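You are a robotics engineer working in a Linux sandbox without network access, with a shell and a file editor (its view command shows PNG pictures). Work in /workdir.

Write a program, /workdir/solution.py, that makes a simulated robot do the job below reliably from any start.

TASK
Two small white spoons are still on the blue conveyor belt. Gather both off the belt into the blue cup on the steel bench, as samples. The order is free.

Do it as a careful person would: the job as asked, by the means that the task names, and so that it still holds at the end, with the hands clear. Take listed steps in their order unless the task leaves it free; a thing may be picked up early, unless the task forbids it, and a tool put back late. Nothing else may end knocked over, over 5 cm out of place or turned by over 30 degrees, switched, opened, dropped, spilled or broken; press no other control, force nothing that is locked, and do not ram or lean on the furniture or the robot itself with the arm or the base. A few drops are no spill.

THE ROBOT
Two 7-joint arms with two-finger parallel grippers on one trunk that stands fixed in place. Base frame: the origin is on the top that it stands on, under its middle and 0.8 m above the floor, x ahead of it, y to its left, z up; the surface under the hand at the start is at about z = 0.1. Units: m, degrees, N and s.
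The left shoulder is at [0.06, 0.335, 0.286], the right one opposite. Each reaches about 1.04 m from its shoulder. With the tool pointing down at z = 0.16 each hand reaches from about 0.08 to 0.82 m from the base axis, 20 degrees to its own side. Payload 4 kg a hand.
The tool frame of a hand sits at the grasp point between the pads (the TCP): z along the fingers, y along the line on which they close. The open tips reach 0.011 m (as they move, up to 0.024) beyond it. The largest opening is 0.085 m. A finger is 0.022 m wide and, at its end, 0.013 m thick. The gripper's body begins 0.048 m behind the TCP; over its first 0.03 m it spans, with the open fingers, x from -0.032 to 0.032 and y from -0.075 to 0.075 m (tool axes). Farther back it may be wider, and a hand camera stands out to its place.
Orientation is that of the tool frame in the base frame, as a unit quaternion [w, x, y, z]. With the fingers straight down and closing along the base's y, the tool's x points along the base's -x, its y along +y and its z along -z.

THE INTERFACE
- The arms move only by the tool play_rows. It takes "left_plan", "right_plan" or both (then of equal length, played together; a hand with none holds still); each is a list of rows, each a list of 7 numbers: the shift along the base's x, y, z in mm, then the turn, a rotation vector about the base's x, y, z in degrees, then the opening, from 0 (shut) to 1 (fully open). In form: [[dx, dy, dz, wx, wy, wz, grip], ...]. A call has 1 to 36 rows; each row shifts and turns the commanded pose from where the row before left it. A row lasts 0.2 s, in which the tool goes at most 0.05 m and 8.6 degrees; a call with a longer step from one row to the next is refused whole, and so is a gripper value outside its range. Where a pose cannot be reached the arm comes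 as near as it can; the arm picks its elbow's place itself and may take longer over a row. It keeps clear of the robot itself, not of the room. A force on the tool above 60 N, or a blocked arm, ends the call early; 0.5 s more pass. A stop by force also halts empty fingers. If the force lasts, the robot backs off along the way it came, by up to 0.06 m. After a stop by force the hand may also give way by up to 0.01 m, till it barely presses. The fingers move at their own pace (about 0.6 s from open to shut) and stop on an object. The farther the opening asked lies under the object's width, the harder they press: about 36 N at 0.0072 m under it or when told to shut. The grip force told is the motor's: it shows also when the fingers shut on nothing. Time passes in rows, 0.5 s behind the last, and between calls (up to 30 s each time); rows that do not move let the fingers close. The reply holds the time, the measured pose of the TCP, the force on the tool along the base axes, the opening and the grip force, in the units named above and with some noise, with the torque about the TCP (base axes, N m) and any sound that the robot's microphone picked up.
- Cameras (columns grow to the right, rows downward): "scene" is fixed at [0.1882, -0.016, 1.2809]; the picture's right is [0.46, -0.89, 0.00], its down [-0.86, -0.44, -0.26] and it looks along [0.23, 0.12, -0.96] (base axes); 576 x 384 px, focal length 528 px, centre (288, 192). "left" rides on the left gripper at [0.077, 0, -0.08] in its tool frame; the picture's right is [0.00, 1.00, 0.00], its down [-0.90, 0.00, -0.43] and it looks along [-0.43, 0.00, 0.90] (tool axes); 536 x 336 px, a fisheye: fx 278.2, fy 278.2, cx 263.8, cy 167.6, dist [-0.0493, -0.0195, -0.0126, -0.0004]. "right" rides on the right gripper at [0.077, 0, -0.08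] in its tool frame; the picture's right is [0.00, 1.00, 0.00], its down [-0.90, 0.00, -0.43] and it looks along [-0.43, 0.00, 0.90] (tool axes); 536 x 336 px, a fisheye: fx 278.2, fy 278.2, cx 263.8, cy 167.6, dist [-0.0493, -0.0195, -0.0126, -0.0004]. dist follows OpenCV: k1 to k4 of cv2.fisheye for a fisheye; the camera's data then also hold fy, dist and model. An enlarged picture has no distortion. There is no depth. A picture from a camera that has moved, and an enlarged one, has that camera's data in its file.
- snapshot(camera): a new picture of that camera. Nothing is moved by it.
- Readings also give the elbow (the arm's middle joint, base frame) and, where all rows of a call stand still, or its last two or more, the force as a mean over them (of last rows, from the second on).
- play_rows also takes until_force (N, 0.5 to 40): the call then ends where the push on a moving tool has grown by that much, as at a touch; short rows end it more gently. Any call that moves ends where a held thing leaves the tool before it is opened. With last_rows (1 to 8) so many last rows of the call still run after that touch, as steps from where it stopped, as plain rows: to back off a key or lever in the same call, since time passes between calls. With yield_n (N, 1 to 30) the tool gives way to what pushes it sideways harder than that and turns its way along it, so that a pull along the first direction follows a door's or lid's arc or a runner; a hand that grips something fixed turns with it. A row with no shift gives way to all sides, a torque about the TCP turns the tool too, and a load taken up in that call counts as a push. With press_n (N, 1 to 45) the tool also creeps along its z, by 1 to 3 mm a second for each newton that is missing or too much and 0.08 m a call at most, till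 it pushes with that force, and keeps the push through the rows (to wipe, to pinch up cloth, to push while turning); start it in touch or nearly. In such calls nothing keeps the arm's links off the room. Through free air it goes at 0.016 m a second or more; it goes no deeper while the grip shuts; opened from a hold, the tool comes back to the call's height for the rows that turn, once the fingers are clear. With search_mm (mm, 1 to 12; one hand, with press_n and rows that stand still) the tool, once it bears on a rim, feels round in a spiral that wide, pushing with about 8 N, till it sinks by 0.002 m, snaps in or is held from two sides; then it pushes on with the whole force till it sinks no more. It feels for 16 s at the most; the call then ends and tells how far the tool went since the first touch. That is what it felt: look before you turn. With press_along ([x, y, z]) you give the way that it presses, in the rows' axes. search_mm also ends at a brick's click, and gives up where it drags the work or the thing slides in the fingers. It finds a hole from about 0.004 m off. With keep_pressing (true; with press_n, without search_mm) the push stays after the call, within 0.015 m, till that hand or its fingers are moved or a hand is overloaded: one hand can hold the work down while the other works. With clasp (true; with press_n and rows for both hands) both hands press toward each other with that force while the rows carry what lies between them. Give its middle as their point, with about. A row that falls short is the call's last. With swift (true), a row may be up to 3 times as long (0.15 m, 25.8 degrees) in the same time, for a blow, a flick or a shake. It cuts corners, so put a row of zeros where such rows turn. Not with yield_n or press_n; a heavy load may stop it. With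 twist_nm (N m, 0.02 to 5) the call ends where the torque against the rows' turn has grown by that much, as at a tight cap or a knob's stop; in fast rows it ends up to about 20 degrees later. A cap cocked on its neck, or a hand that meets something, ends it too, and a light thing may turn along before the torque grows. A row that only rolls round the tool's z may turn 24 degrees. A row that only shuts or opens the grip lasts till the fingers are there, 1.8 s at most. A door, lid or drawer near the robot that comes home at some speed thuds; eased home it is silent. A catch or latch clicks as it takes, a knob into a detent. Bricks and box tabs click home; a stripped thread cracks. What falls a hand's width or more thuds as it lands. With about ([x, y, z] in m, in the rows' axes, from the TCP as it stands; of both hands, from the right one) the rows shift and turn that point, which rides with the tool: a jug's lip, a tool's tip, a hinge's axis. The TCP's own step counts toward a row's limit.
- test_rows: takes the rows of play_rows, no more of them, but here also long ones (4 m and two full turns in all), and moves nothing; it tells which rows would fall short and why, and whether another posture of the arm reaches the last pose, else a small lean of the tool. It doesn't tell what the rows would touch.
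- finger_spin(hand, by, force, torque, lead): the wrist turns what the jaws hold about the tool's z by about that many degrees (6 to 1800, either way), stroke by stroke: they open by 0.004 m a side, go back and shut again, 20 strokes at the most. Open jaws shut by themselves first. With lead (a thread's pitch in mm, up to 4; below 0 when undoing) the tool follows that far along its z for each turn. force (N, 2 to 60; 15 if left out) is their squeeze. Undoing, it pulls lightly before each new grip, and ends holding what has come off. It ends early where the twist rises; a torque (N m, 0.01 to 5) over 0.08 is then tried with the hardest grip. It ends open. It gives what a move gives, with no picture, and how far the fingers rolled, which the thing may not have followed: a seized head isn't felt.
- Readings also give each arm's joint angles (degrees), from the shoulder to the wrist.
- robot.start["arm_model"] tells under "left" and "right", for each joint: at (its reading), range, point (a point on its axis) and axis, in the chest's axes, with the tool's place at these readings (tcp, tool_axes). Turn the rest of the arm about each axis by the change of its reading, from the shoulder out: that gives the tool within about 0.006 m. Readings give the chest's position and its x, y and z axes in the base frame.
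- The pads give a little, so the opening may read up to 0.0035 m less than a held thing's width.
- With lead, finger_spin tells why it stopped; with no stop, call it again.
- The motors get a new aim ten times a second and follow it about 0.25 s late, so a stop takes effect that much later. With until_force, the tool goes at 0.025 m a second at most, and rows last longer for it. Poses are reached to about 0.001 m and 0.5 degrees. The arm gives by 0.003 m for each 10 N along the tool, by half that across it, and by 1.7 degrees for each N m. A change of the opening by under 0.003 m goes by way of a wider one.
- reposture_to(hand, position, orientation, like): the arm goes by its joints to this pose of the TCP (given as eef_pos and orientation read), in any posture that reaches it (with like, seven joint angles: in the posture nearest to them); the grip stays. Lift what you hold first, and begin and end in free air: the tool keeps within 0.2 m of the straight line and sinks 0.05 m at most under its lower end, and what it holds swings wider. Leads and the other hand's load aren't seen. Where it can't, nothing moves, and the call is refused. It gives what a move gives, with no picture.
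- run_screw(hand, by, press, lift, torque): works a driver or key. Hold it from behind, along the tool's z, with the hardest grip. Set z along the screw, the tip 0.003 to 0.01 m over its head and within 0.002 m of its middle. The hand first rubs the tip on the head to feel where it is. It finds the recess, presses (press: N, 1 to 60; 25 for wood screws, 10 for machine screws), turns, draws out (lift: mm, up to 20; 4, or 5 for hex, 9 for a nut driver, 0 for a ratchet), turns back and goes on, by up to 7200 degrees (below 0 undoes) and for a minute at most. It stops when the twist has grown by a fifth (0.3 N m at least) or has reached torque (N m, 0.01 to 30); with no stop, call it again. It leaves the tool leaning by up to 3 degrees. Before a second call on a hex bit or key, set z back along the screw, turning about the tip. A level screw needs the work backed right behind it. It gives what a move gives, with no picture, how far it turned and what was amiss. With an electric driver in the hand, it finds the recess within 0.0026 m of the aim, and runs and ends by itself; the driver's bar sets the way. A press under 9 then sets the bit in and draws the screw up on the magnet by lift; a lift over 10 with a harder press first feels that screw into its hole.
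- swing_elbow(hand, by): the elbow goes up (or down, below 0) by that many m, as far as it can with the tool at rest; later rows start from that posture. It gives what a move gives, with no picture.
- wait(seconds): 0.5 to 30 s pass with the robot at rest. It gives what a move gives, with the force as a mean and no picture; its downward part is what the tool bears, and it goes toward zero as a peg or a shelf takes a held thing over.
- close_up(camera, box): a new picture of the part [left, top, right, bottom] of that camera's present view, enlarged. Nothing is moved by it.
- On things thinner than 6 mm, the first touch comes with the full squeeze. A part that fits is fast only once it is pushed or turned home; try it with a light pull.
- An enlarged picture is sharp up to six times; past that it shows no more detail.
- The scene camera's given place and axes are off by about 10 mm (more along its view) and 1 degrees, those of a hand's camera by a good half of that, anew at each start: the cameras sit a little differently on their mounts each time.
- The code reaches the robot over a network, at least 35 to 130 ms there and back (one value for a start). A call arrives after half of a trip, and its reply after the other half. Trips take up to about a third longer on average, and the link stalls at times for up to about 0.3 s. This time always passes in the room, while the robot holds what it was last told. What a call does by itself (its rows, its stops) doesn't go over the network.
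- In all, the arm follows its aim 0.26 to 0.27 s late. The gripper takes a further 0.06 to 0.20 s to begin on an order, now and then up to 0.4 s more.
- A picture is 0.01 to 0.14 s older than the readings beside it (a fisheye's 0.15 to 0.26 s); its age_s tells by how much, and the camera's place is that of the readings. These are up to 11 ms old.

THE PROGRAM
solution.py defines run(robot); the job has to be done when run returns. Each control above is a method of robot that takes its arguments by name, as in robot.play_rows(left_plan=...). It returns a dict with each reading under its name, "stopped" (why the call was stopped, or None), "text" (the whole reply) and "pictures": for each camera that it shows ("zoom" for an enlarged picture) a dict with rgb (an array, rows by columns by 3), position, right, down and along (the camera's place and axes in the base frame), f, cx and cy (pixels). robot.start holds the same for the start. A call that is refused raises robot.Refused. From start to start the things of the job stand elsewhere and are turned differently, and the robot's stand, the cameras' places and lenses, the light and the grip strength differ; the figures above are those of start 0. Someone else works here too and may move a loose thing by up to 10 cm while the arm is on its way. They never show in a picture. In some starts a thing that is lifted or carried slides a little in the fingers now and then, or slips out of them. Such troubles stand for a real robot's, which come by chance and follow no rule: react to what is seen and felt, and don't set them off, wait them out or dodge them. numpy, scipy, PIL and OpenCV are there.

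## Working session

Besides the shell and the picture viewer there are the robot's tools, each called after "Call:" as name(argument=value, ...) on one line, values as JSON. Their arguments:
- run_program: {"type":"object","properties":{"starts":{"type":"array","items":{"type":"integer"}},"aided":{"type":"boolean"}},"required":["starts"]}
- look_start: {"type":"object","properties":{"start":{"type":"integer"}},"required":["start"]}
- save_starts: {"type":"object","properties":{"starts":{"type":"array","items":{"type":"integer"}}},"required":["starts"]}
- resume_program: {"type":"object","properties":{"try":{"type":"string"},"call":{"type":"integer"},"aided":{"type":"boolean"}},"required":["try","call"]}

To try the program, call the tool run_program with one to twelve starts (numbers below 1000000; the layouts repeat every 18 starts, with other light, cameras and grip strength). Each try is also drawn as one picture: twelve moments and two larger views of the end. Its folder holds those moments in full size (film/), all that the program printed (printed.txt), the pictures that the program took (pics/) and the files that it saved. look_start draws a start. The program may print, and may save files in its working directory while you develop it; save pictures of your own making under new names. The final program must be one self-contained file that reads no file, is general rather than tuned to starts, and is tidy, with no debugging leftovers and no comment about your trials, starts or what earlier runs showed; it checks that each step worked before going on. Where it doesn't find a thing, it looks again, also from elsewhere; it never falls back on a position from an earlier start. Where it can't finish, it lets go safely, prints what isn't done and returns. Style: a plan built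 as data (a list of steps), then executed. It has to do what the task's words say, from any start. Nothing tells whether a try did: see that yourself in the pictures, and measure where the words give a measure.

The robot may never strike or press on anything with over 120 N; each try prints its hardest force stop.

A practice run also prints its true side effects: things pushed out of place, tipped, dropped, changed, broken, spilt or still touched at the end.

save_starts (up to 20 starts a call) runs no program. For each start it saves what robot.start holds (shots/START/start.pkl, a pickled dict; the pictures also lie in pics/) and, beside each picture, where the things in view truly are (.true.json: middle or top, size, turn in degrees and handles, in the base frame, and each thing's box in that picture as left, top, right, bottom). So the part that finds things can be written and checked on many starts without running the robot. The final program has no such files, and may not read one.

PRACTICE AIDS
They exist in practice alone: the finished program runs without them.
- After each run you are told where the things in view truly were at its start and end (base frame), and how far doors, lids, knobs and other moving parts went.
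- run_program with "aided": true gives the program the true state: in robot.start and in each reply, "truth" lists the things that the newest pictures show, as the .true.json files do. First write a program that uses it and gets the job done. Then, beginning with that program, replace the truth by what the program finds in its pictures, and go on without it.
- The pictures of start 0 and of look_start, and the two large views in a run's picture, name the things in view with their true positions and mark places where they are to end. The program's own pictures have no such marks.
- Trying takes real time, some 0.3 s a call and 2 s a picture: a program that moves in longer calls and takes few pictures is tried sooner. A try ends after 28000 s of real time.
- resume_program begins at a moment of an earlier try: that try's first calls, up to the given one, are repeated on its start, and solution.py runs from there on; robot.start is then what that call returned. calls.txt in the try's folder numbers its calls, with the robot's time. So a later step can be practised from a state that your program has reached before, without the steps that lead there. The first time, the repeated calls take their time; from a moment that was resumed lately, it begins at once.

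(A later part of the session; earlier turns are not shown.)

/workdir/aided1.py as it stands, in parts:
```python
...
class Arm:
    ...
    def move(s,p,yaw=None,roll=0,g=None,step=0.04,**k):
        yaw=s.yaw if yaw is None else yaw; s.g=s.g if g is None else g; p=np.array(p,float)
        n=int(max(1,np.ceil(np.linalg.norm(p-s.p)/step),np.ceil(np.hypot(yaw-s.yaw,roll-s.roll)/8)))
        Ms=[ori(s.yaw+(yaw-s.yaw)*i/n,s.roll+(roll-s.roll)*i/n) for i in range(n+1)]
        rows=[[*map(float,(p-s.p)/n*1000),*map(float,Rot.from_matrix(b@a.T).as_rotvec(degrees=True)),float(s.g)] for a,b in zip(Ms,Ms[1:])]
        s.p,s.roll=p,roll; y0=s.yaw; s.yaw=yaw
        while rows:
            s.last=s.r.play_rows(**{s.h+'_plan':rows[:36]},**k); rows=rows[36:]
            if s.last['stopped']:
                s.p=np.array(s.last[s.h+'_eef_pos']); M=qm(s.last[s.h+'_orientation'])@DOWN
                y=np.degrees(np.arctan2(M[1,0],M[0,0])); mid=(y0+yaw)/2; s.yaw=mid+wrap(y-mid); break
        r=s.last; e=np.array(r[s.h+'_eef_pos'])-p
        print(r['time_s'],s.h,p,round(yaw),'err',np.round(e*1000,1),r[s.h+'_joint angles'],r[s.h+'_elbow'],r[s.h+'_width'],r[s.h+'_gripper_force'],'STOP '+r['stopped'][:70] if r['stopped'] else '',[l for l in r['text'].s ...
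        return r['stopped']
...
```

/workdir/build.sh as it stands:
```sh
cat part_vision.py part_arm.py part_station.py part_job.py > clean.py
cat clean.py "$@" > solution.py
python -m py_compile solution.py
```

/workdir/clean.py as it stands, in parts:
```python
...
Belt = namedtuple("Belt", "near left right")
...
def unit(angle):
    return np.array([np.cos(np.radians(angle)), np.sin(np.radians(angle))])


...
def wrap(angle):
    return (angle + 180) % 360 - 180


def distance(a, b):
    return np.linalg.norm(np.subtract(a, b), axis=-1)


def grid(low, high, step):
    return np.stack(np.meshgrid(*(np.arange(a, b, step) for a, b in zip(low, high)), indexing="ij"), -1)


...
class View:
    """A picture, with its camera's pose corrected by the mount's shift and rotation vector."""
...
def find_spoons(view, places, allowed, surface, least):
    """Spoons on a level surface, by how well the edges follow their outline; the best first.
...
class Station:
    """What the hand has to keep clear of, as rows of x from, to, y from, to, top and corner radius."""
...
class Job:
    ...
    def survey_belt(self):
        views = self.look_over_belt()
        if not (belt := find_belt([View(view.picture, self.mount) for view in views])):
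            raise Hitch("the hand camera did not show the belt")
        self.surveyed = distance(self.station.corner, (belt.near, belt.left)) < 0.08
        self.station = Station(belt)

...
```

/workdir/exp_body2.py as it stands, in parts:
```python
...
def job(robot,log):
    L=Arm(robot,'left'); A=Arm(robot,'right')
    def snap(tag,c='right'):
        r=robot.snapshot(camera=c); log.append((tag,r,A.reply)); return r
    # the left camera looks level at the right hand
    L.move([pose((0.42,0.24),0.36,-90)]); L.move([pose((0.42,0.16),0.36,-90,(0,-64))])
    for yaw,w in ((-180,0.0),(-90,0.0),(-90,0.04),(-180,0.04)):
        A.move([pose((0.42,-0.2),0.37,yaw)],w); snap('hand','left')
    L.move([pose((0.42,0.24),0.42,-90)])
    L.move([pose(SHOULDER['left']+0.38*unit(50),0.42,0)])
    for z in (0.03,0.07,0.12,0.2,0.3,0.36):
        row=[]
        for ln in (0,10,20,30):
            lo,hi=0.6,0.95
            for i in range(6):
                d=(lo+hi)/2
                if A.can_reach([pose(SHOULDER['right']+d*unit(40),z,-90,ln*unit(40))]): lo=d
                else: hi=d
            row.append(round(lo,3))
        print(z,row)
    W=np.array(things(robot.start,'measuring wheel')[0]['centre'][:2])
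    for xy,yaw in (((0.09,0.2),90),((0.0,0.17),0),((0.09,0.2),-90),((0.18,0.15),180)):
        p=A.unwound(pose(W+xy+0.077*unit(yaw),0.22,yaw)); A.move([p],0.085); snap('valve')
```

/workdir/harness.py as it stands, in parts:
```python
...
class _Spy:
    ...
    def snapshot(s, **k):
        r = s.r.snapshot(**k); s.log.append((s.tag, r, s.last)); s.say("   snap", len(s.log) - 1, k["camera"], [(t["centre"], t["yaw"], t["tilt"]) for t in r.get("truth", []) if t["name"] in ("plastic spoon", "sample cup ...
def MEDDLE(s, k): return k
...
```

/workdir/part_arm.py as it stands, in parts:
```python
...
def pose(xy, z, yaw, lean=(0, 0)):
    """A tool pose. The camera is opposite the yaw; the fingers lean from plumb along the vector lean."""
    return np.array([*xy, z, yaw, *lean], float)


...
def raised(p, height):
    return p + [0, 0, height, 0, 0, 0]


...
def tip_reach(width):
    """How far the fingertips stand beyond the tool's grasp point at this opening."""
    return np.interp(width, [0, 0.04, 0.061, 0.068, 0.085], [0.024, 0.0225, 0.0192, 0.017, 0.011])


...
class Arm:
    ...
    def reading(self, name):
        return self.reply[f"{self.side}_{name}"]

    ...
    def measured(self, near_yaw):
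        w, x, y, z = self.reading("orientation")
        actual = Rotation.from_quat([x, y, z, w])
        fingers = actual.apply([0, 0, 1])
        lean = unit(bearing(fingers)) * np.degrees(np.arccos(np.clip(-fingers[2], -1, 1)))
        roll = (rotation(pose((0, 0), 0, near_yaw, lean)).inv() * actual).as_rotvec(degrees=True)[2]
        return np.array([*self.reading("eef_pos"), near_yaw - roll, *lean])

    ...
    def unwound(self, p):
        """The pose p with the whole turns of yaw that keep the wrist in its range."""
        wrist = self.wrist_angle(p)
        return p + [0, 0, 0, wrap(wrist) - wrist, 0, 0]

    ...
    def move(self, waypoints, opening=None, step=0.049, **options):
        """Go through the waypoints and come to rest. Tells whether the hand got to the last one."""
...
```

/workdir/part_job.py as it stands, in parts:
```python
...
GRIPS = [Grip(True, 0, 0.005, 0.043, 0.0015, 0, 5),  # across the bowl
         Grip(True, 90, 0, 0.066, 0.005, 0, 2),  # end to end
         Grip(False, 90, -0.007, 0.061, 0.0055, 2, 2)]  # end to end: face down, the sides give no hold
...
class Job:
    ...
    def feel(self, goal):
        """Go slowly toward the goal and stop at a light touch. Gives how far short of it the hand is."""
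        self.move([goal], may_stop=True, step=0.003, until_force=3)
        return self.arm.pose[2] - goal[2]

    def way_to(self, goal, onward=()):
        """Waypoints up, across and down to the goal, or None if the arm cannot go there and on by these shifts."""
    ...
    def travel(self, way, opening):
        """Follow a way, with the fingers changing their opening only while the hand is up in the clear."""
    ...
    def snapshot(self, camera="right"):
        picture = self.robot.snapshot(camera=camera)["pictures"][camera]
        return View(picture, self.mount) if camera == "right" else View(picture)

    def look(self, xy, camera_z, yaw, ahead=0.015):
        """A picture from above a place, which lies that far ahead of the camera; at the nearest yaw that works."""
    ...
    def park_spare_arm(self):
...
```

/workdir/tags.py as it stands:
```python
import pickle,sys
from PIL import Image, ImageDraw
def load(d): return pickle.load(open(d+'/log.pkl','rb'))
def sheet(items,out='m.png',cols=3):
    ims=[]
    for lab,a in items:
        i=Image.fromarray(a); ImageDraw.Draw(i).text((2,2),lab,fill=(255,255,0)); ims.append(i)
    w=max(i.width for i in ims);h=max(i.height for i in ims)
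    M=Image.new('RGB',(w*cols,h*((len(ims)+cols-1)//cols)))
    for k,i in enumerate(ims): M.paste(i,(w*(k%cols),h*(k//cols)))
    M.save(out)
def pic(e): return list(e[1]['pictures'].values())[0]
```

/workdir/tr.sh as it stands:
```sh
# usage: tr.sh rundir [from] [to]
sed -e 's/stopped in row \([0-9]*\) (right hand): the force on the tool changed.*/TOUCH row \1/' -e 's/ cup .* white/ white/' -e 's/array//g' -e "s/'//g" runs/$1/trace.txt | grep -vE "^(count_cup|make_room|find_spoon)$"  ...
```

```bash
cd /workdir && cat > exp3.py <<'E'

def run(robot):
    np.set_printoptions(precision=4, suppress=True, linewidth=200)
    f=open("trace.txt","w")
    def say(*a): print(*a,file=f,flush=True)
    job=Job(robot); job.park_spare_arm(); A=job.arm
    W=np.array([t for t in robot.start['truth'] if t['name']=='measuring wheel'][0]['centre'][:2])
    job.station=Station(Belt(W[0]-0.028,W[1]+0.012,W[1]-0.335))
    def spoons(): 
        r=robot.snapshot(camera='scene')
        return [t for t in r['truth'] if t['name']=='plastic spoon']
    def truth(): 
        r=robot.snapshot(camera='right')
        return [t for t in r['truth'] if t['name']=='plastic spoon']
    centre=job.station.corner+(0.2,-0.19)
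    # settling
    for goal in (pose(centre,0.25,-90),pose(centre+(-0.3,0.1),0.25,-90),pose(centre+(0,0.2),0.22,-90),pose(centre,0.2,-90)):
        goal=A.unwound(goal); A.move([goal]); e=[(A.pose-goal)[:3]*1000]
        for i in range(2):
            A.reply=robot.wait(seconds=0.5); A.pose=A.measured(goal[3]); e.append((A.pose-goal)[:3]*1000)
        g2=raised(goal,-0.02); A.move([g2],step=0.003); e.append((A.pose-g2)[:3]*1000)
        say('settle',np.round(e,1).tolist())
    ts=[t for t in robot.start['truth'] if t['name']=='plastic spoon']
    for want_up in (True,False):
      t=[t for t in ts if (t['tilt']<90)==want_up][0]
      for kind,soft in ([(0,0),(1,0),(0,1),(1,1)]*2 if want_up else [(2,0),(2,1)]*2):
        for attempt in range(3):
            job.look(np.array(t['centre'][:2]),0.36,-90)
            cands=truth()
            if not cands: say('none'); break
            t=min(cands,key=lambda c:distance(c['centre'][:2],t['centre'][:2])+((c['tilt']<90)!=want_up))
            up=t['tilt']<90
            if t['centre'][2]<0.09: say('off belt',t['centre']); return
            g=GRIPS[kind if up and kind<2 else 2 if not up else 1]
            xy=np.array(t['centre'][:2])+g.shift*unit(t['yaw']); yaw=min((t['yaw']+g.turn+k for k in (0,180)),key=lambda y:abs(wrap(y+90)))
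            way=job.way_to(pose(xy,0.1+tip_reach(g.opening)+0.015,yaw))
            if not way: say('no way'); return
            job.travel(way,g.opening)
            t2=min(truth(),key=lambda c:distance(c['centre'][:2],t['centre'][:2]))
            if distance(t2['centre'][:2],t['centre'][:2])<0.002: break
        p=pose(xy,0.1+tip_reach(g.opening)+g.rise,way[-1][3],g.lean*unit(t['yaw'])); A.move([p],step=0.005)
        wd={0:0.026,1:0.052,2:0.038}[GRIPS.index(g)]
        A.move([A.pose],opening=wd-0.003 if soft else 0); A.move([A.pose])
        say('grip',GRIPS.index(g),'soft',soft,'w',A.width,A.reading('gripper_force'))
        A.move([raised(A.pose,0.015)],step=0.01); base=pose(centre,A.pose[2],A.pose[3])
        def rel():
            c=min(truth(),key=lambda c:distance(c['centre'],A.pose[:3])); 
            return f"{A.reply['time_s']} w{A.width} {np.round((np.array(c['centre'])-A.pose[:3])*1000)} {c['yaw']} {c['tilt']} {(A.reply['stopped'] or '')[:50]}"
        say('   ',rel()); t=min(truth(),key=lambda c:distance(c['centre'],A.pose[:3]))
        for k in range(4):
            A.move([base+[0,0.07,0,0,0,0],base+[0,-0.07,0,0,0,0],base],step=0.04); say('   ',rel())
            if A.width<0.003: break
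        else:
            job.feel(raised(A.pose,-0.03)) if False else A.move([raised(A.pose,-0.012)],step=0.003,until_force=3)
        A.move([A.pose],opening=A.width+0.01); A.move([raised(A.pose,0.04)]); t=dict(t,centre=[*A.pose[:2],0.1])
E
sh build.sh exp3.py
```

```text
(no output)
```

Call:
run_program(starts=[1,3], aided=true)

```text
start 1: the program ran to its end; ended at 363 s after 322 calls; force stops 0; side effects: none; picture: runs/014_start1/film.png
truly, at the start (base frame, m): plastic spoon middle [0.588, -0.038, 0.103], turned 22.0 degrees; sample cup middle [0.139, 0.003, 0.028], turned 12.0 degrees; plastic spoon middle [0.522, -0.039, 0.103], turned -87.0 degrees; encoder arm middle [0.381, 0.081, 0.129], turned to -0.0 degrees (shut 0.0, open 100.0); measuring wheel middle [0.365, 0.044, 0.132], turned to -0.0 degrees (shut 0.0, open 360.0); tub lid middle [0.35, 0.355, 0.056], turned -90.0 degrees; catch tray middle [0.304, -0.121, 0.025], turned -90.0 degrees; pressure knob middle [0.55, 0.484, 0.232], turned to 180.0 degrees (shut 0.0, open 180.0); batch tub middle [0.35, 0.355, 0.029], turned -90.0 degrees; scorched spoon middle [0.379, -0.395, 0.007], turned -93.0 degrees; air shut-off valve middle [0.55, 0.55, 0.231], turned to 90.0 degrees (shut 0.0, open 90.0); inspection dish middle [0.345, -0.425, 0.008], turned -90.0 degrees; sensor cable middle [0.692, -0.453, 0.14]; scorched spoon middle [0.314, -0.456, 0.007], turned 86.0 degrees
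truly, at the end (base frame, m): plastic spoon middle [0.529, -0.212, 0.103], turned 61.0 degrees; sample cup middle [0.139, 0.003, 0.028], turned 12.0 degrees; plastic spoon middle [0.54, -0.135, 0.103], turned -79.0 degrees; measuring wheel middle [0.365, 0.044, 0.132], turned to -0.0 degrees (shut 0.0, open 360.0); catch tray middle [0.304, -0.121, 0.025], turned -90.0 degrees; encoder arm middle [0.381, 0.081, 0.129], turned to -0.0 degrees (shut 0.0, open 100.0); air shut-off valve middle [0.55, 0.55, 0.231], turned to 90.0 degrees (shut 0.0, open 90.0); scorched spoon middle [0.379, -0.395, 0.007], turned -93.0 degrees; pressure knob middle [0.55, 0.484, 0.232], turned to 180.0 degrees (shut 0.0, open 180.0); spray bottle trigger middle [0.568, 0.734, 0.225], turned to -0.0 degrees (shut 0.0, open 20.0); sensor cable middle [0.692, -0.453, 0.14]; inspection dish middle [0.345, -0.425, 0.008], turned -90.0 degrees; pre-inked stamp middle [0.34, 0.7, 0.038], turned -90.0 degrees; bench scale middle [0.28, 0.5, 0.021], turned -90.0 degrees; marker pen middle [0.39, 0.62, 0.009], turned -10.0 degrees; scorched spoon middle [0.314, -0.456, 0.007], turned 86.0 degrees
truly, parts that move: encoder arm turns from 0 (shut) to 100 (open) degrees: -0 at the start, -0 to -0 on the way, -0 at the end; measuring wheel turns from 0 (shut) to 360 (open) degrees: -0 at the start, -0 to -0 on the way, -0 at the end; pressure knob turns from 0 (shut) to 180 (open) degrees: 180 at the start, 180 to 180 on the way, 180 at the end; air shut-off valve turns from 0 (shut) to 90 (open) degrees: 90 at the start, 90 to 90 on the way, 90 at the end; spray bottle trigger turns from 0 (shut) to 20 (open) degrees: -0 at the start, -0 to -0 on the way, -0 at the end; tare key slides from 0 (shut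) to 2 (open) mm: -0 at the start, -0 to -0 on the way, -0 at the end; front pusher slides from 0 (shut) to 60 (open) mm: 0 at the start, 0 to 0 on the way, 0 at the end; main switch turns from 0 (shut) to 90 (open) degrees: 90 at the start, 90 to 90 on the way, 90 at the end

start 3: the program ran to its end; ended at 342 s after 307 calls; force stops 0; side effects: none; picture: runs/014_start3/film.png
truly, at the start (base frame, m): plastic spoon middle [0.588, -0.038, 0.103], turned 22.0 degrees; sample cup middle [0.167, 0.193, 0.028], turned -158.0 degrees; plastic spoon middle [0.675, -0.197, 0.103], turned -46.0 degrees; encoder arm middle [0.381, 0.081, 0.129], turned to -0.0 degrees (shut 0.0, open 100.0); measuring wheel middle [0.365, 0.044, 0.132], turned to -0.0 degrees (shut 0.0, open 360.0); catch tray middle [0.304, -0.121, 0.025], turned -90.0 degrees; tub lid middle [0.35, 0.355, 0.056], turned -90.0 degrees; scorched spoon middle [0.379, -0.395, 0.007], turned -93.0 degrees; batch tub middle [0.35, 0.355, 0.029], turned -90.0 degrees; inspection dish middle [0.345, -0.425, 0.008], turned -90.0 degrees; sensor cable middle [0.692, -0.453, 0.14]; pressure knob middle [0.55, 0.484, 0.232], turned to 180.0 degrees (shut 0.0, open 180.0)
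truly, at the end (base frame, m): plastic spoon middle [0.535, -0.161, 0.106], turned -9.0 degrees; sample cup middle [0.167, 0.193, 0.028], turned -158.0 degrees; plastic spoon middle [0.533, -0.137, 0.104], turned -46.0 degrees; measuring wheel middle [0.365, 0.044, 0.132], turned to -0.0 degrees (shut 0.0, open 360.0); catch tray middle [0.304, -0.121, 0.025], turned -90.0 degrees; encoder arm middle [0.381, 0.081, 0.129], turned to -0.0 degrees (shut 0.0, open 100.0); air shut-off valve middle [0.55, 0.55, 0.231], turned to 90.0 degrees (shut 0.0, open 90.0); pressure knob middle [0.55, 0.484, 0.232], turned to 180.0 degrees (shut 0.0, open 180.0); scorched spoon middle [0.379, -0.395, 0.007], turned -93.0 degrees; spray bottle trigger middle [0.568, 0.734, 0.225], turned to -0.0 degrees (shut 0.0, open 20.0); sensor cable middle [0.692, -0.453, 0.14]; inspection dish middle [0.345, -0.425, 0.008], turned -90.0 degrees; pre-inked stamp middle [0.34, 0.7, 0.038], turned -90.0 degrees; bench scale middle [0.28, 0.5, 0.021], turned -90.0 degrees; marker pen middle [0.39, 0.62, 0.009], turned -10.0 degrees; batch card middle [0.23, 0.675, 0.001], turned -86.0 degrees
truly, parts that move: encoder arm turns from 0 (shut) to 100 (open) degrees: -0 at the start, -0 to -0 on the way, -0 at the end; measuring wheel turns from 0 (shut) to 360 (open) degrees: -0 at the start, -0 to -0 on the way, -0 at the end; pressure knob turns from 0 (shut) to 180 (open) degrees: 180 at the start, 180 to 180 on the way, 180 at the end; air shut-off valve turns from 0 (shut) to 90 (open) degrees: 90 at the start, 90 to 90 on the way, 90 at the end; spray bottle trigger turns from 0 (shut) to 20 (open) degrees: -0 at the start, -0 to -0 on the way, -0 at the end; tare key slides from 0 (shut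) to 2 (open) mm: -0 at the start, -0 to -0 on the way, -0 at the end; front pusher slides from 0 (shut) to 60 (open) mm: 0 at the start, 0 to 0 on the way, 0 at the end; main switch turns from 0 (shut) to 90 (open) degrees: 90 at the start, 90 to 90 on the way, 90 at the end
```

```bash
cd /workdir && cut -c1-110 runs/014_start1/trace.txt; echo; cut -c1-110 runs/014_start3/trace.txt
```

```text
settle [[1.6, -0.8, -1.4], [1.6, -0.8, -1.3], [1.6, -0.8, -1.3], [-2.0, 1.0, 1.0]]
settle [[0.5, -3.0, -1.2], [0.8, -3.0, -1.3], [0.8, -3.0, -1.3], [-1.1, 1.1, 0.1]]
settle [[1.7, 3.4, 0.5], [1.5, 3.4, 0.8], [1.5, 3.4, 0.7], [-1.3, -2.4, 0.5]]
settle [[-1.2, 2.6, 0.0], [-1.0, 2.6, 0.2], [-1.0, 2.6, 0.2], [0.0, -2.2, -0.7]]
grip 0 soft 0 w 0.0259 31.5
    43.2 w0.0259 [ -0.   6. -22.] -85.0 1 
    45.7 w0.0259 [ -0.   5. -22.] -85.0 1 
    48.4 w0.0259 [ -0.   5. -22.] -85.0 1 
    51.1 w0.0259 [ -1.   5. -22.] -84.0 1 
    53.8 w0.0 [ 11. -22. -33.] -76.0 0 
grip 1 soft 0 w 0.0521 31.7
    69.5 w0.0521 [ -1.  -1. -20.] -76.0 0 
    72.5 w0.0521 [ -0.   0. -19.] -77.0 2 
    75.2 w0.0521 [ -0.  -1. -19.] -76.0 2 
    78.6 w0.0 [ -2.  -1. -33.] -75.0 0 stopped in row 10 (right hand): the held thing lef
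grip 0 soft 1 w 0.0262 7.7
    94.5 w0.0262 [ -2.   6. -21.] -77.0 0 
    97.2 w0.0228 [ -4.  -1. -37.] -87.0 0 stopped in row 10 (right hand): the held thing lef
    99.9 w0.0228 [ -1.  -2. -39.] -87.0 0 
    102.6 w0.0228 [ -1.   4. -33.] -87.0 0 
    105.3 w0.0228 [ -2.  -3. -33.] -87.0 0 
grip 1 soft 1 w 0.0522 9.6
    122.8 w0.0522 [ -0.   0. -17.] -86.0 0 
    125.5 w0.0522 [ -0.  -0. -18.] -86.0 0 
    128.2 w0.0522 [  0.  -0. -18.] -86.0 0 
    130.9 w0.0522 [  0.  -0. -18.] -86.0 0 
    133.6 w0.0514 [  0.  -1. -15.] -86.0 6 
grip 0 soft 0 w 0.025 31.8
    151.7 w0.025 [ -0.   6. -20.] -85.0 0 
    154.4 w0.025 [ -0.   6. -21.] -85.0 0 
    157.1 w0.025 [ -1.   6. -20.] -85.0 0 
    159.8 w0.025 [ -1.   6. -21.] -86.0 0 
    162.5 w0.025 [ -1.   5. -21.] -85.0 0 
grip 1 soft 0 w 0.0519 31.6
    180.1 w0.0519 [ -1.   0. -18.] -85.0 0 
    182.9 w0.0519 [ -0.   0. -18.] -85.0 1 
    185.5 w0.0519 [ -1.  -1. -18.] -85.0 0 
    188.5 w0.0001 [ -3. -42. -32.] -85.0 0 stopped in row 10 (right hand): the held thing lef
grip 0 soft 1 w 0.0259 6.2
    204.6 w0.0259 [ -0.   6. -21.] -86.0 0 
    207.5 w0.023 [  0.  14. -37.] -85.0 0 stopped in row 11 (right hand): the held thing lef
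    210.2 w0.023 [  1.  11. -37.] -85.0 0 
    212.9 w0.023 [  3.  13. -33.] -85.0 0 
    215.6 w0.023 [  1.  14. -35.] -85.0 0 
grip 1 soft 1 w 0.0521 9.4
    233.7 w0.0521 [ -1.  -0. -20.] -85.0 1 
    236.4 w0.0521 [ -1.   0. -20.] -85.0 1 
    239.1 w0.0515 [ -1.  -1. -18.] -85.0 6 
    241.8 w0.051 [ -1.  -1. -17.] -85.0 10 
    244.4 w0.051 [ -0.  -1. -16.] -85.0 10 
grip 2 soft 0 w 0.0381 31.4
    262.4 w0.0381 [  7.   3. -23.] 22.0 179 
    265.1 w0.0374 [  7.   3. -23.] 22.0 180 
    267.8 w0.0374 [  7.   3. -23.] 22.0 180 
    270.5 w0.0374 [  7.   3. -22.] 22.0 180 
    273.2 w0.0374 [  7.   3. -23.] 22.0 180 
grip 2 soft 1 w 0.0378 6.3
    289.4 w0.0378 [  7.   3. -19.] 23.0 167 
    292.2 w0.0378 [  7.   3. -19.] 23.0 164 
    294.3 w0.0345 [ -6. -20. -36.] 61.0 0 stopped in row 8 (right hand): the held thing left
    297.4 w0.0345 [ -1.   4. -35.] -79.0 0 
    300.1 w0.0345 [ -0.   1. -38.] -79.0 0 
grip 1 soft 0 w 0.052 31.4
    317.8 w0.052 [ -0.  -0. -19.] -79.0 1 
    320.6 w0.052 [ -1.  -1. -19.] -79.0 1 
    323.2 w0.052 [ -1.   0. -19.] -79.0 1 
    325.9 w0.052 [ -0.  -0. -19.] -79.0 1 
    329.1 w0.0508 [ -1.  -1. -15.] -79.0 11 
grip 1 soft 1 w 0.052 9.4
    348.0 w0.052 [  1.   1. -19.] -79.0 1 
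    350.8 w0.052 [  2.   1. -20.] -79.0 1 
    353.4 w0.052 [  2.  -0. -19.] -79.0 1 
    356.1 w0.052 [  2.   0. -19.] -79.0 1 
    358.8 w0.052 [  1.   1. -20.] -79.0 1 

settle [[-0.4, -0.4, -0.1], [-0.4, -0.3, 0.0], [-0.4, -0.4, -0.1], [1.5, 1.6, -0.7]]
settle [[-3.1, -3.9, 1.2], [-2.9, -3.8, 1.2], [-2.9, -3.8, 1.2], [1.8, 3.0, 1.6]]
settle [[2.8, 1.1, -5.0], [2.6, 1.1, -4.8], [2.6, 1.1, -4.9], [-1.5, -0.4, 2.9]]
settle [[1.8, 1.7, 1.6], [1.8, 2.0, 1.5], [1.9, 1.9, 1.6], [-1.1, -0.4, -0.6]]
grip 0 soft 0 w 0.0259 20.9
    44.9 w0.0259 [ -4.   3. -22.] -45.0 1 
    48.3 w0.0259 [ -3.   3. -22.] -45.0 1 
    51.0 w0.0259 [ -3.   3. -21.] -45.0 1 
    53.8 w0.0259 [ -3.   4. -22.] -45.0 1 
    56.6 w0.0259 [ -3.   3. -22.] -45.0 1 
grip 1 soft 0 w 0.0524 21.0
    75.6 w0.0 [ -1.   2. -33.] -47.0 0 stopped in row 4 (right hand): the held thing left
    78.4 w0.0 [ -2.   9. -34.] -47.0 0 
grip 0 soft 1 w 0.0261 7.7
    94.7 w0.0261 [ -5.   5. -20.] -47.0 0 
    97.5 w0.0231 [  2. -25. -35.] -26.0 0 
    98.4 w0.0231 [  3. -27. -36.] -26.0 0 stopped in row 1 (right hand): the held thing left
    101.1 w0.0231 [ -0. -24. -33.] -26.0 0 
    103.8 w0.0231 [  3. -21. -38.] -26.0 0 
grip 1 soft 1 w 0.0526 8.4
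    121.5 w0.0526 [  1.   1. -20.] -26.0 1 
    124.5 w0.0522 [  1.   1. -20.] -26.0 2 
    127.2 w0.0473 [ -3. -12. -38.] -15.0 0 
    128.1 w0.0487 [ -3. -12. -38.] -15.0 0 stopped in row 1 (right hand): the held thing left
    130.8 w0.0487 [ -0. -12. -33.] -15.0 0 
grip 0 soft 0 w 0.0257 20.6
    149.3 w0.0259 [ -5.   2. -21.] -17.0 0 
    152.3 w0.0259 [ -5.   1. -21.] -17.0 0 
    155.1 w0.0001 [ 28. -23. -35.] -12.0 0 
grip 1 soft 0 w 0.0521 20.6
    171.0 w0.0521 [  1.   1. -19.] -12.0 1 
    174.1 w0.0 [ -2. -22. -30.] -18.0 0 stopped in row 11 (right hand): the held thing lef
grip 0 soft 1 w 0.0262 7.7
    190.5 w0.0262 [ -6.   3. -21.] -19.0 0 
    193.7 w0.0229 [ -5. -46. -35.] -40.0 0 stopped in row 11 (right hand): the held thing lef
    196.4 w0.0229 [ -7. -43. -34.] -40.0 0 
    199.1 w0.0229 [ -5. -46. -37.] -40.0 0 
    201.9 w0.0229 [ -3. -47. -35.] -40.0 0 
grip 1 soft 1 w 0.0526 7.5
    220.9 w0.0526 [ -0.  -1. -19.] -40.0 2 
    223.9 w0.0518 [ -0.  -1. -18.] -40.0 3 
    226.7 w0.0518 [ -0.  -1. -18.] -40.0 4 
    229.5 w0.0518 [ -0.  -0. -18.] -40.0 3 
    232.2 w0.0518 [ -0.  -1. -18.] -40.0 4 
grip 2 soft 0 w 0.038 20.6
    249.4 w0.038 [  7.   4. -22.] 22.0 178 
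    252.2 w0.038 [  7.   3. -22.] 22.0 176 
    254.9 w0.038 [  6.   4. -21.] 22.0 176 
    257.7 w0.038 [  6.   4. -22.] 22.0 176 
    260.4 w0.0375 [  7.   3. -23.] 22.0 178 
grip 2 soft 1 w 0.038 7.4
    276.6 w0.038 [  7.   2. -19.] 20.0 167 
    279.4 w0.0376 [  6.   1. -18.] 20.0 161 
    282.2 w0.0369 [  6.   2. -18.] 20.0 157 
    284.9 w0.0369 [  6.   2. -18.] 20.0 157 
    287.7 w0.0369 [  6.   1. -18.] 20.0 156 
grip 2 soft 0 w 0.0372 20.8
    304.5 w0.0372 [  7.   2. -18.] 22.0 160 
    307.6 w0.0372 [  7.   1. -17.] 22.0 158 
    310.4 w0.0372 [  6.   1. -18.] 22.0 158 
    311.9 w0.0 [ -3. -47. -36.] -47.0 0 stopped in row 5 (right hand): the held thing left
grip 2 soft 1 w 0.0381 7.8
    326.8 w0.0381 [  9.   1. -22.] 3.0 179 
    329.8 w0.0376 [  7.   1. -23.] 3.0 179 
    332.6 w0.0376 [  8.   2. -23.] 3.0 180 
    334.6 w0.0337 [  1.  23. -28.] -9.0 166 stopped in row 7 (right hand): the held thing left
    337.8 w0.0349 [ -2.  -1. -32.] -48.0 13 
```

```bash
cd /workdir && python - <<'E'
import json,glob,numpy as np
for s in range(18):
    T=[]
    for f in glob.glob(f'shots/{s}/pics/*.true.json'):
        d=json.load(open(f)); T+= d if isinstance(d,list) else d.get('things',d)
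    g=lambda n:[t for t in T if t['name']==n]
    key='centre' if 'centre' in T[0] else 'middle'
    W=np.array(g('measuring wheel')[0][key][:2]); c=W+[-0.028,0.012]
    sp={tuple(np.round(np.array(t[key][:2])-c,3)) for t in g('plastic spoon')}
    print(s,'corner',c.round(3),'cup',(np.array(g('sample cup')[0][key][:2])-c).round(3),[tuple(map(float,x)) for x in sp])
E
python - <<'E'
import sys; sys.path.insert(0,'/workdir')
import os; os.chdir('/workdir')
from tags import *
log=load('runs/013_start3')
sheet([(str(i),pic(log[i])['rgb']) for i in (42,44,45,41,35,48)],cols=3)
E
```

```text
0 corner [0.287 0.106] cup [0.122 0.079] [(0.383, -0.06), (0.251, -0.094)]
1 corner [0.337 0.056] cup [-0.198 -0.053] [(0.185, -0.095), (0.251, -0.094)]
2 corner [0.287 0.056] cup [0.168 0.104] [(0.353, -0.081), (0.251, -0.094)]
3 corner [0.337 0.056] cup [-0.17   0.137] [(0.338, -0.253), (0.251, -0.094)]
4 corner [0.287 0.056] cup [-0.148  0.14 ] [(0.224, -0.224), (0.251, -0.094)]
5 corner [ 0.337 -0.294] cup [-0.228  0.233] [(0.35, -0.174), (0.25, -0.094)]
6 corner [0.287 0.056] cup [-0.238  0.153] [(0.214, -0.308), (0.251, -0.094)]
7 corner [ 0.337 -0.294] cup [-0.135  0.262] [(0.23, -0.243), (0.251, -0.094)]
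8 corner [ 0.337 -0.294] cup [-0.178  0.281] [(0.234, -0.189), (0.25, -0.094)]
9 corner [0.337 0.106] cup [-0.275  0.025] [(0.17, -0.084), (0.251, -0.094)]
10 corner [0.287 0.056] cup [-0.148  0.161] [(0.251, -0.173), (0.251, -0.094)]
11 corner [0.287 0.056] cup [-0.029  0.151] [(0.167, -0.203), (0.251, -0.094)]
12 corner [0.337 0.056] cup [-0.198  0.084] [(0.281, -0.267), (0.251, -0.094)]
13 corner [ 0.337 -0.294] cup [-0.138  0.305] [(0.251, -0.094), (0.159, -0.074)]
14 corner [0.287 0.106] cup [-0.246  0.054] [(0.333, -0.26), (0.251, -0.094)]
15 corner [0.287 0.106] cup [-0.111  0.143] [(0.282, -0.161), (0.251, -0.094)]
16 corner [0.287 0.106] cup [-0.099  0.136] [(0.251, -0.094), (0.261, -0.204)]
17 corner [0.287 0.056] cup [-0.189  0.133] [(0.125, -0.153), (0.251, -0.094)]
```

View /workdir/m.png

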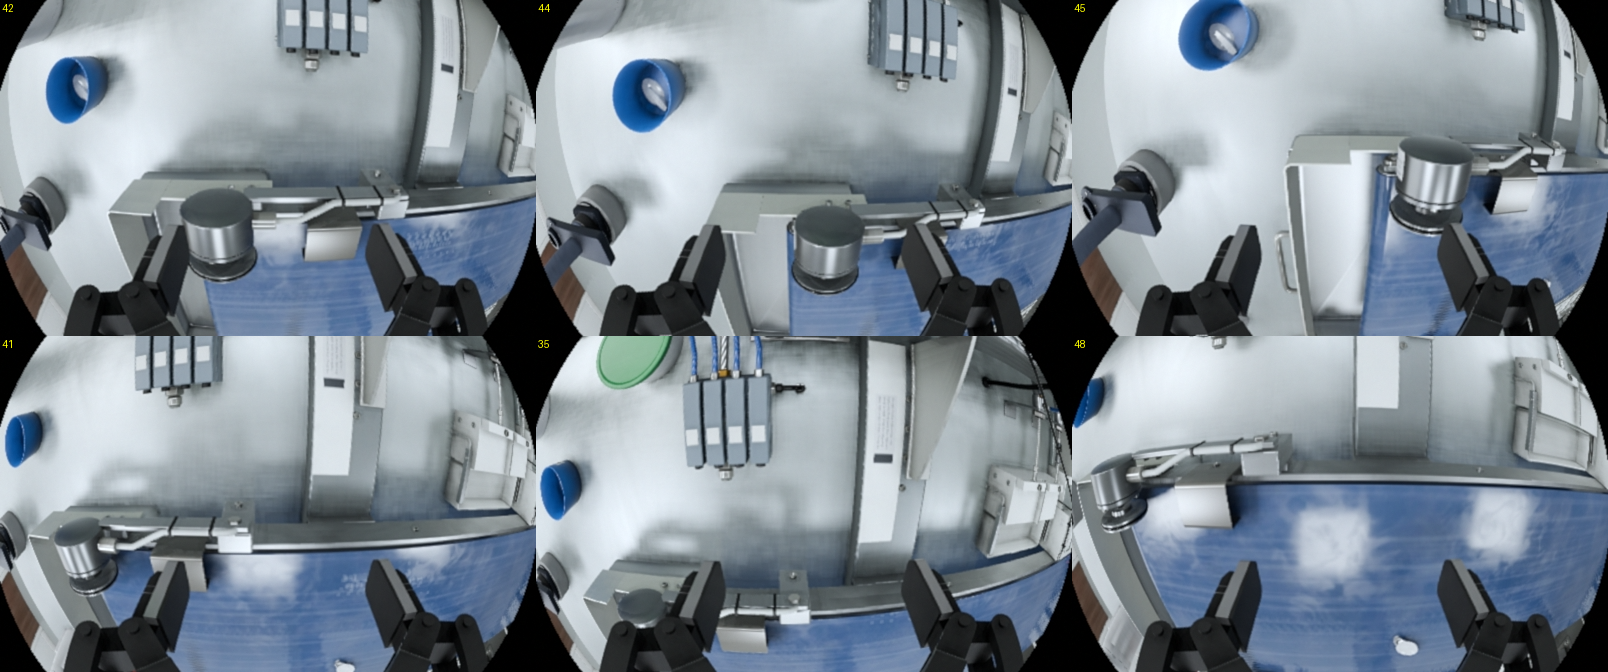

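View /workdir/runs/013_start3/film.png

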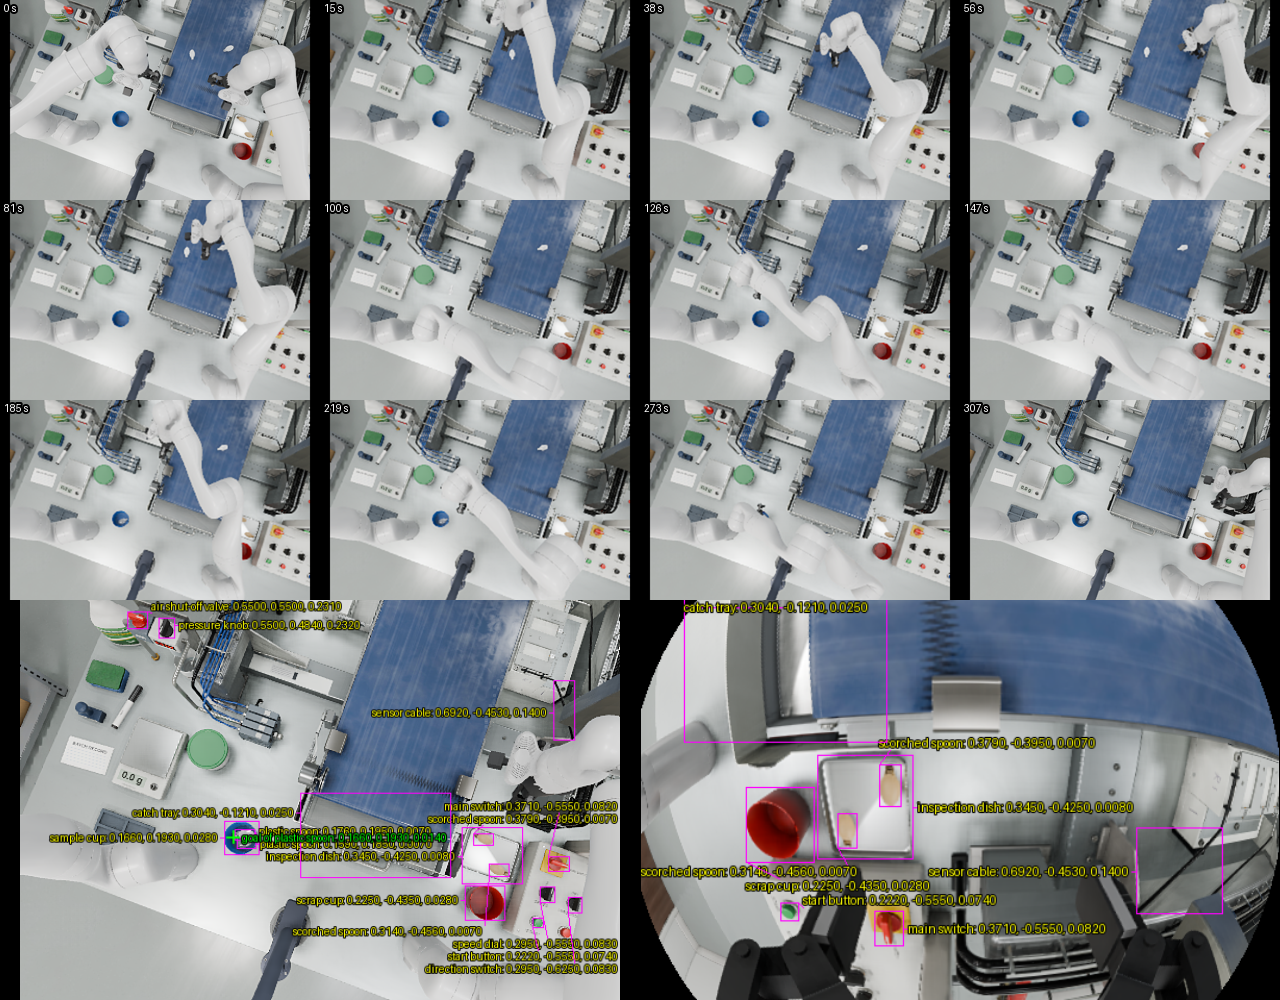

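```bash
cd /workdir && cat > t14.py <<'E'
from clean import *
import pickle,glob
from tags import *
items=[]
for d in sorted(glob.glob('runs/01[23]_*')):
    log=load(d); mount=np.zeros(6)
    import re
    m=re.findall(r'end survey_belt.*\] \[(.*)\]',open(d+'/trace.txt').read())
    if m: mount=np.array(m[-1].split(),float)
    last=None
    for i,(tag,r,rep) in enumerate(log):
        if tag=='confirm': last=r
        if tag=='grip_spoon' and last:
            tcp=np.array(rep['right_eef_pos'])
            t=min([t for t in last['truth'] if t['name']=='plastic spoon'],key=lambda t:distance(t['centre'][:2],tcp[:2]))
            now=min([distance(u['centre'],t['centre']) for u in r['truth'] if u['name']=='plastic spoon']+[1])
            xy=np.array(t['centre'][:2]); v=View(r['pictures']['right'],mount)
            places=grid(xy-0.04,xy+0.04,0.001)
            f=find_spoons(v,places,distance(places,xy)<0.005,round(t['centre'][2]-0.003,3),0.1)[0]
            lab=f"{d[5:]} {now<0.003} sc {f.score:.2f} d {distance(f.xy,xy)*1000:.1f} yaw {wrap(f.yaw-t['yaw']):.0f} scale {f.scale:.2f}"
            print(lab); items.append((lab,r['pictures']['right']['rgb'][100:330,120:420].copy()))
sheet([i for i in items if 'False' in i[0]][:5]+[i for i in items if 'True' in i[0]][::3][:5],cols=5)
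E
python t14.py
```

```text
012_start0 False sc 0.32 d 3.5 yaw 44 scale 0.98
012_start0 True sc 0.59 d 3.7 yaw -0 scale 1.00
012_start0 True sc 0.61 d 5.0 yaw 4 scale 0.95
012_start1 True sc 0.45 d 3.8 yaw -0 scale 1.12
012_start1 True sc 0.62 d 1.5 yaw 0 scale 1.08
013_start1 False sc 0.55 d 3.7 yaw -44 scale 1.05
013_start1 True sc 0.67 d 0.8 yaw -2 scale 0.91
013_start1 True sc 0.65 d 1.5 yaw -0 scale 1.00
013_start15 True sc 0.72 d 2.0 yaw -2 scale 1.00
013_start15 True sc 0.79 d 3.1 yaw 1 scale 0.97
013_start16 True sc 0.68 d 0.8 yaw 0 scale 1.03
013_start16 False sc 0.48 d 4.4 yaw 154 scale 0.99
013_start16 True sc 0.79 d 3.5 yaw 1 scale 0.98
013_start2 False sc 0.33 d 3.8 yaw 101 scale 1.01
013_start2 True sc 0.73 d 2.7 yaw 3 scale 0.95
013_start2 True sc 0.78 d 3.1 yaw -0 scale 0.94
013_start3 True sc 0.80 d 2.9 yaw 2 scale 0.98
013_start3 True sc 0.74 d 0.7 yaw 1 scale 1.03
013_start3 True sc 0.82 d 1.3 yaw -1 scale 1.01
013_start3 True sc 0.46 d 3.5 yaw -5 scale 0.92
013_start3 True sc 0.81 d 0.6 yaw -0 scale 1.03
013_start5 False sc 0.34 d 4.6 yaw 56 scale 1.00
013_start5 True sc 0.74 d 2.2 yaw -0 scale 1.03
013_start5 True sc 0.74 d 1.2 yaw 1 scale 1.02
```

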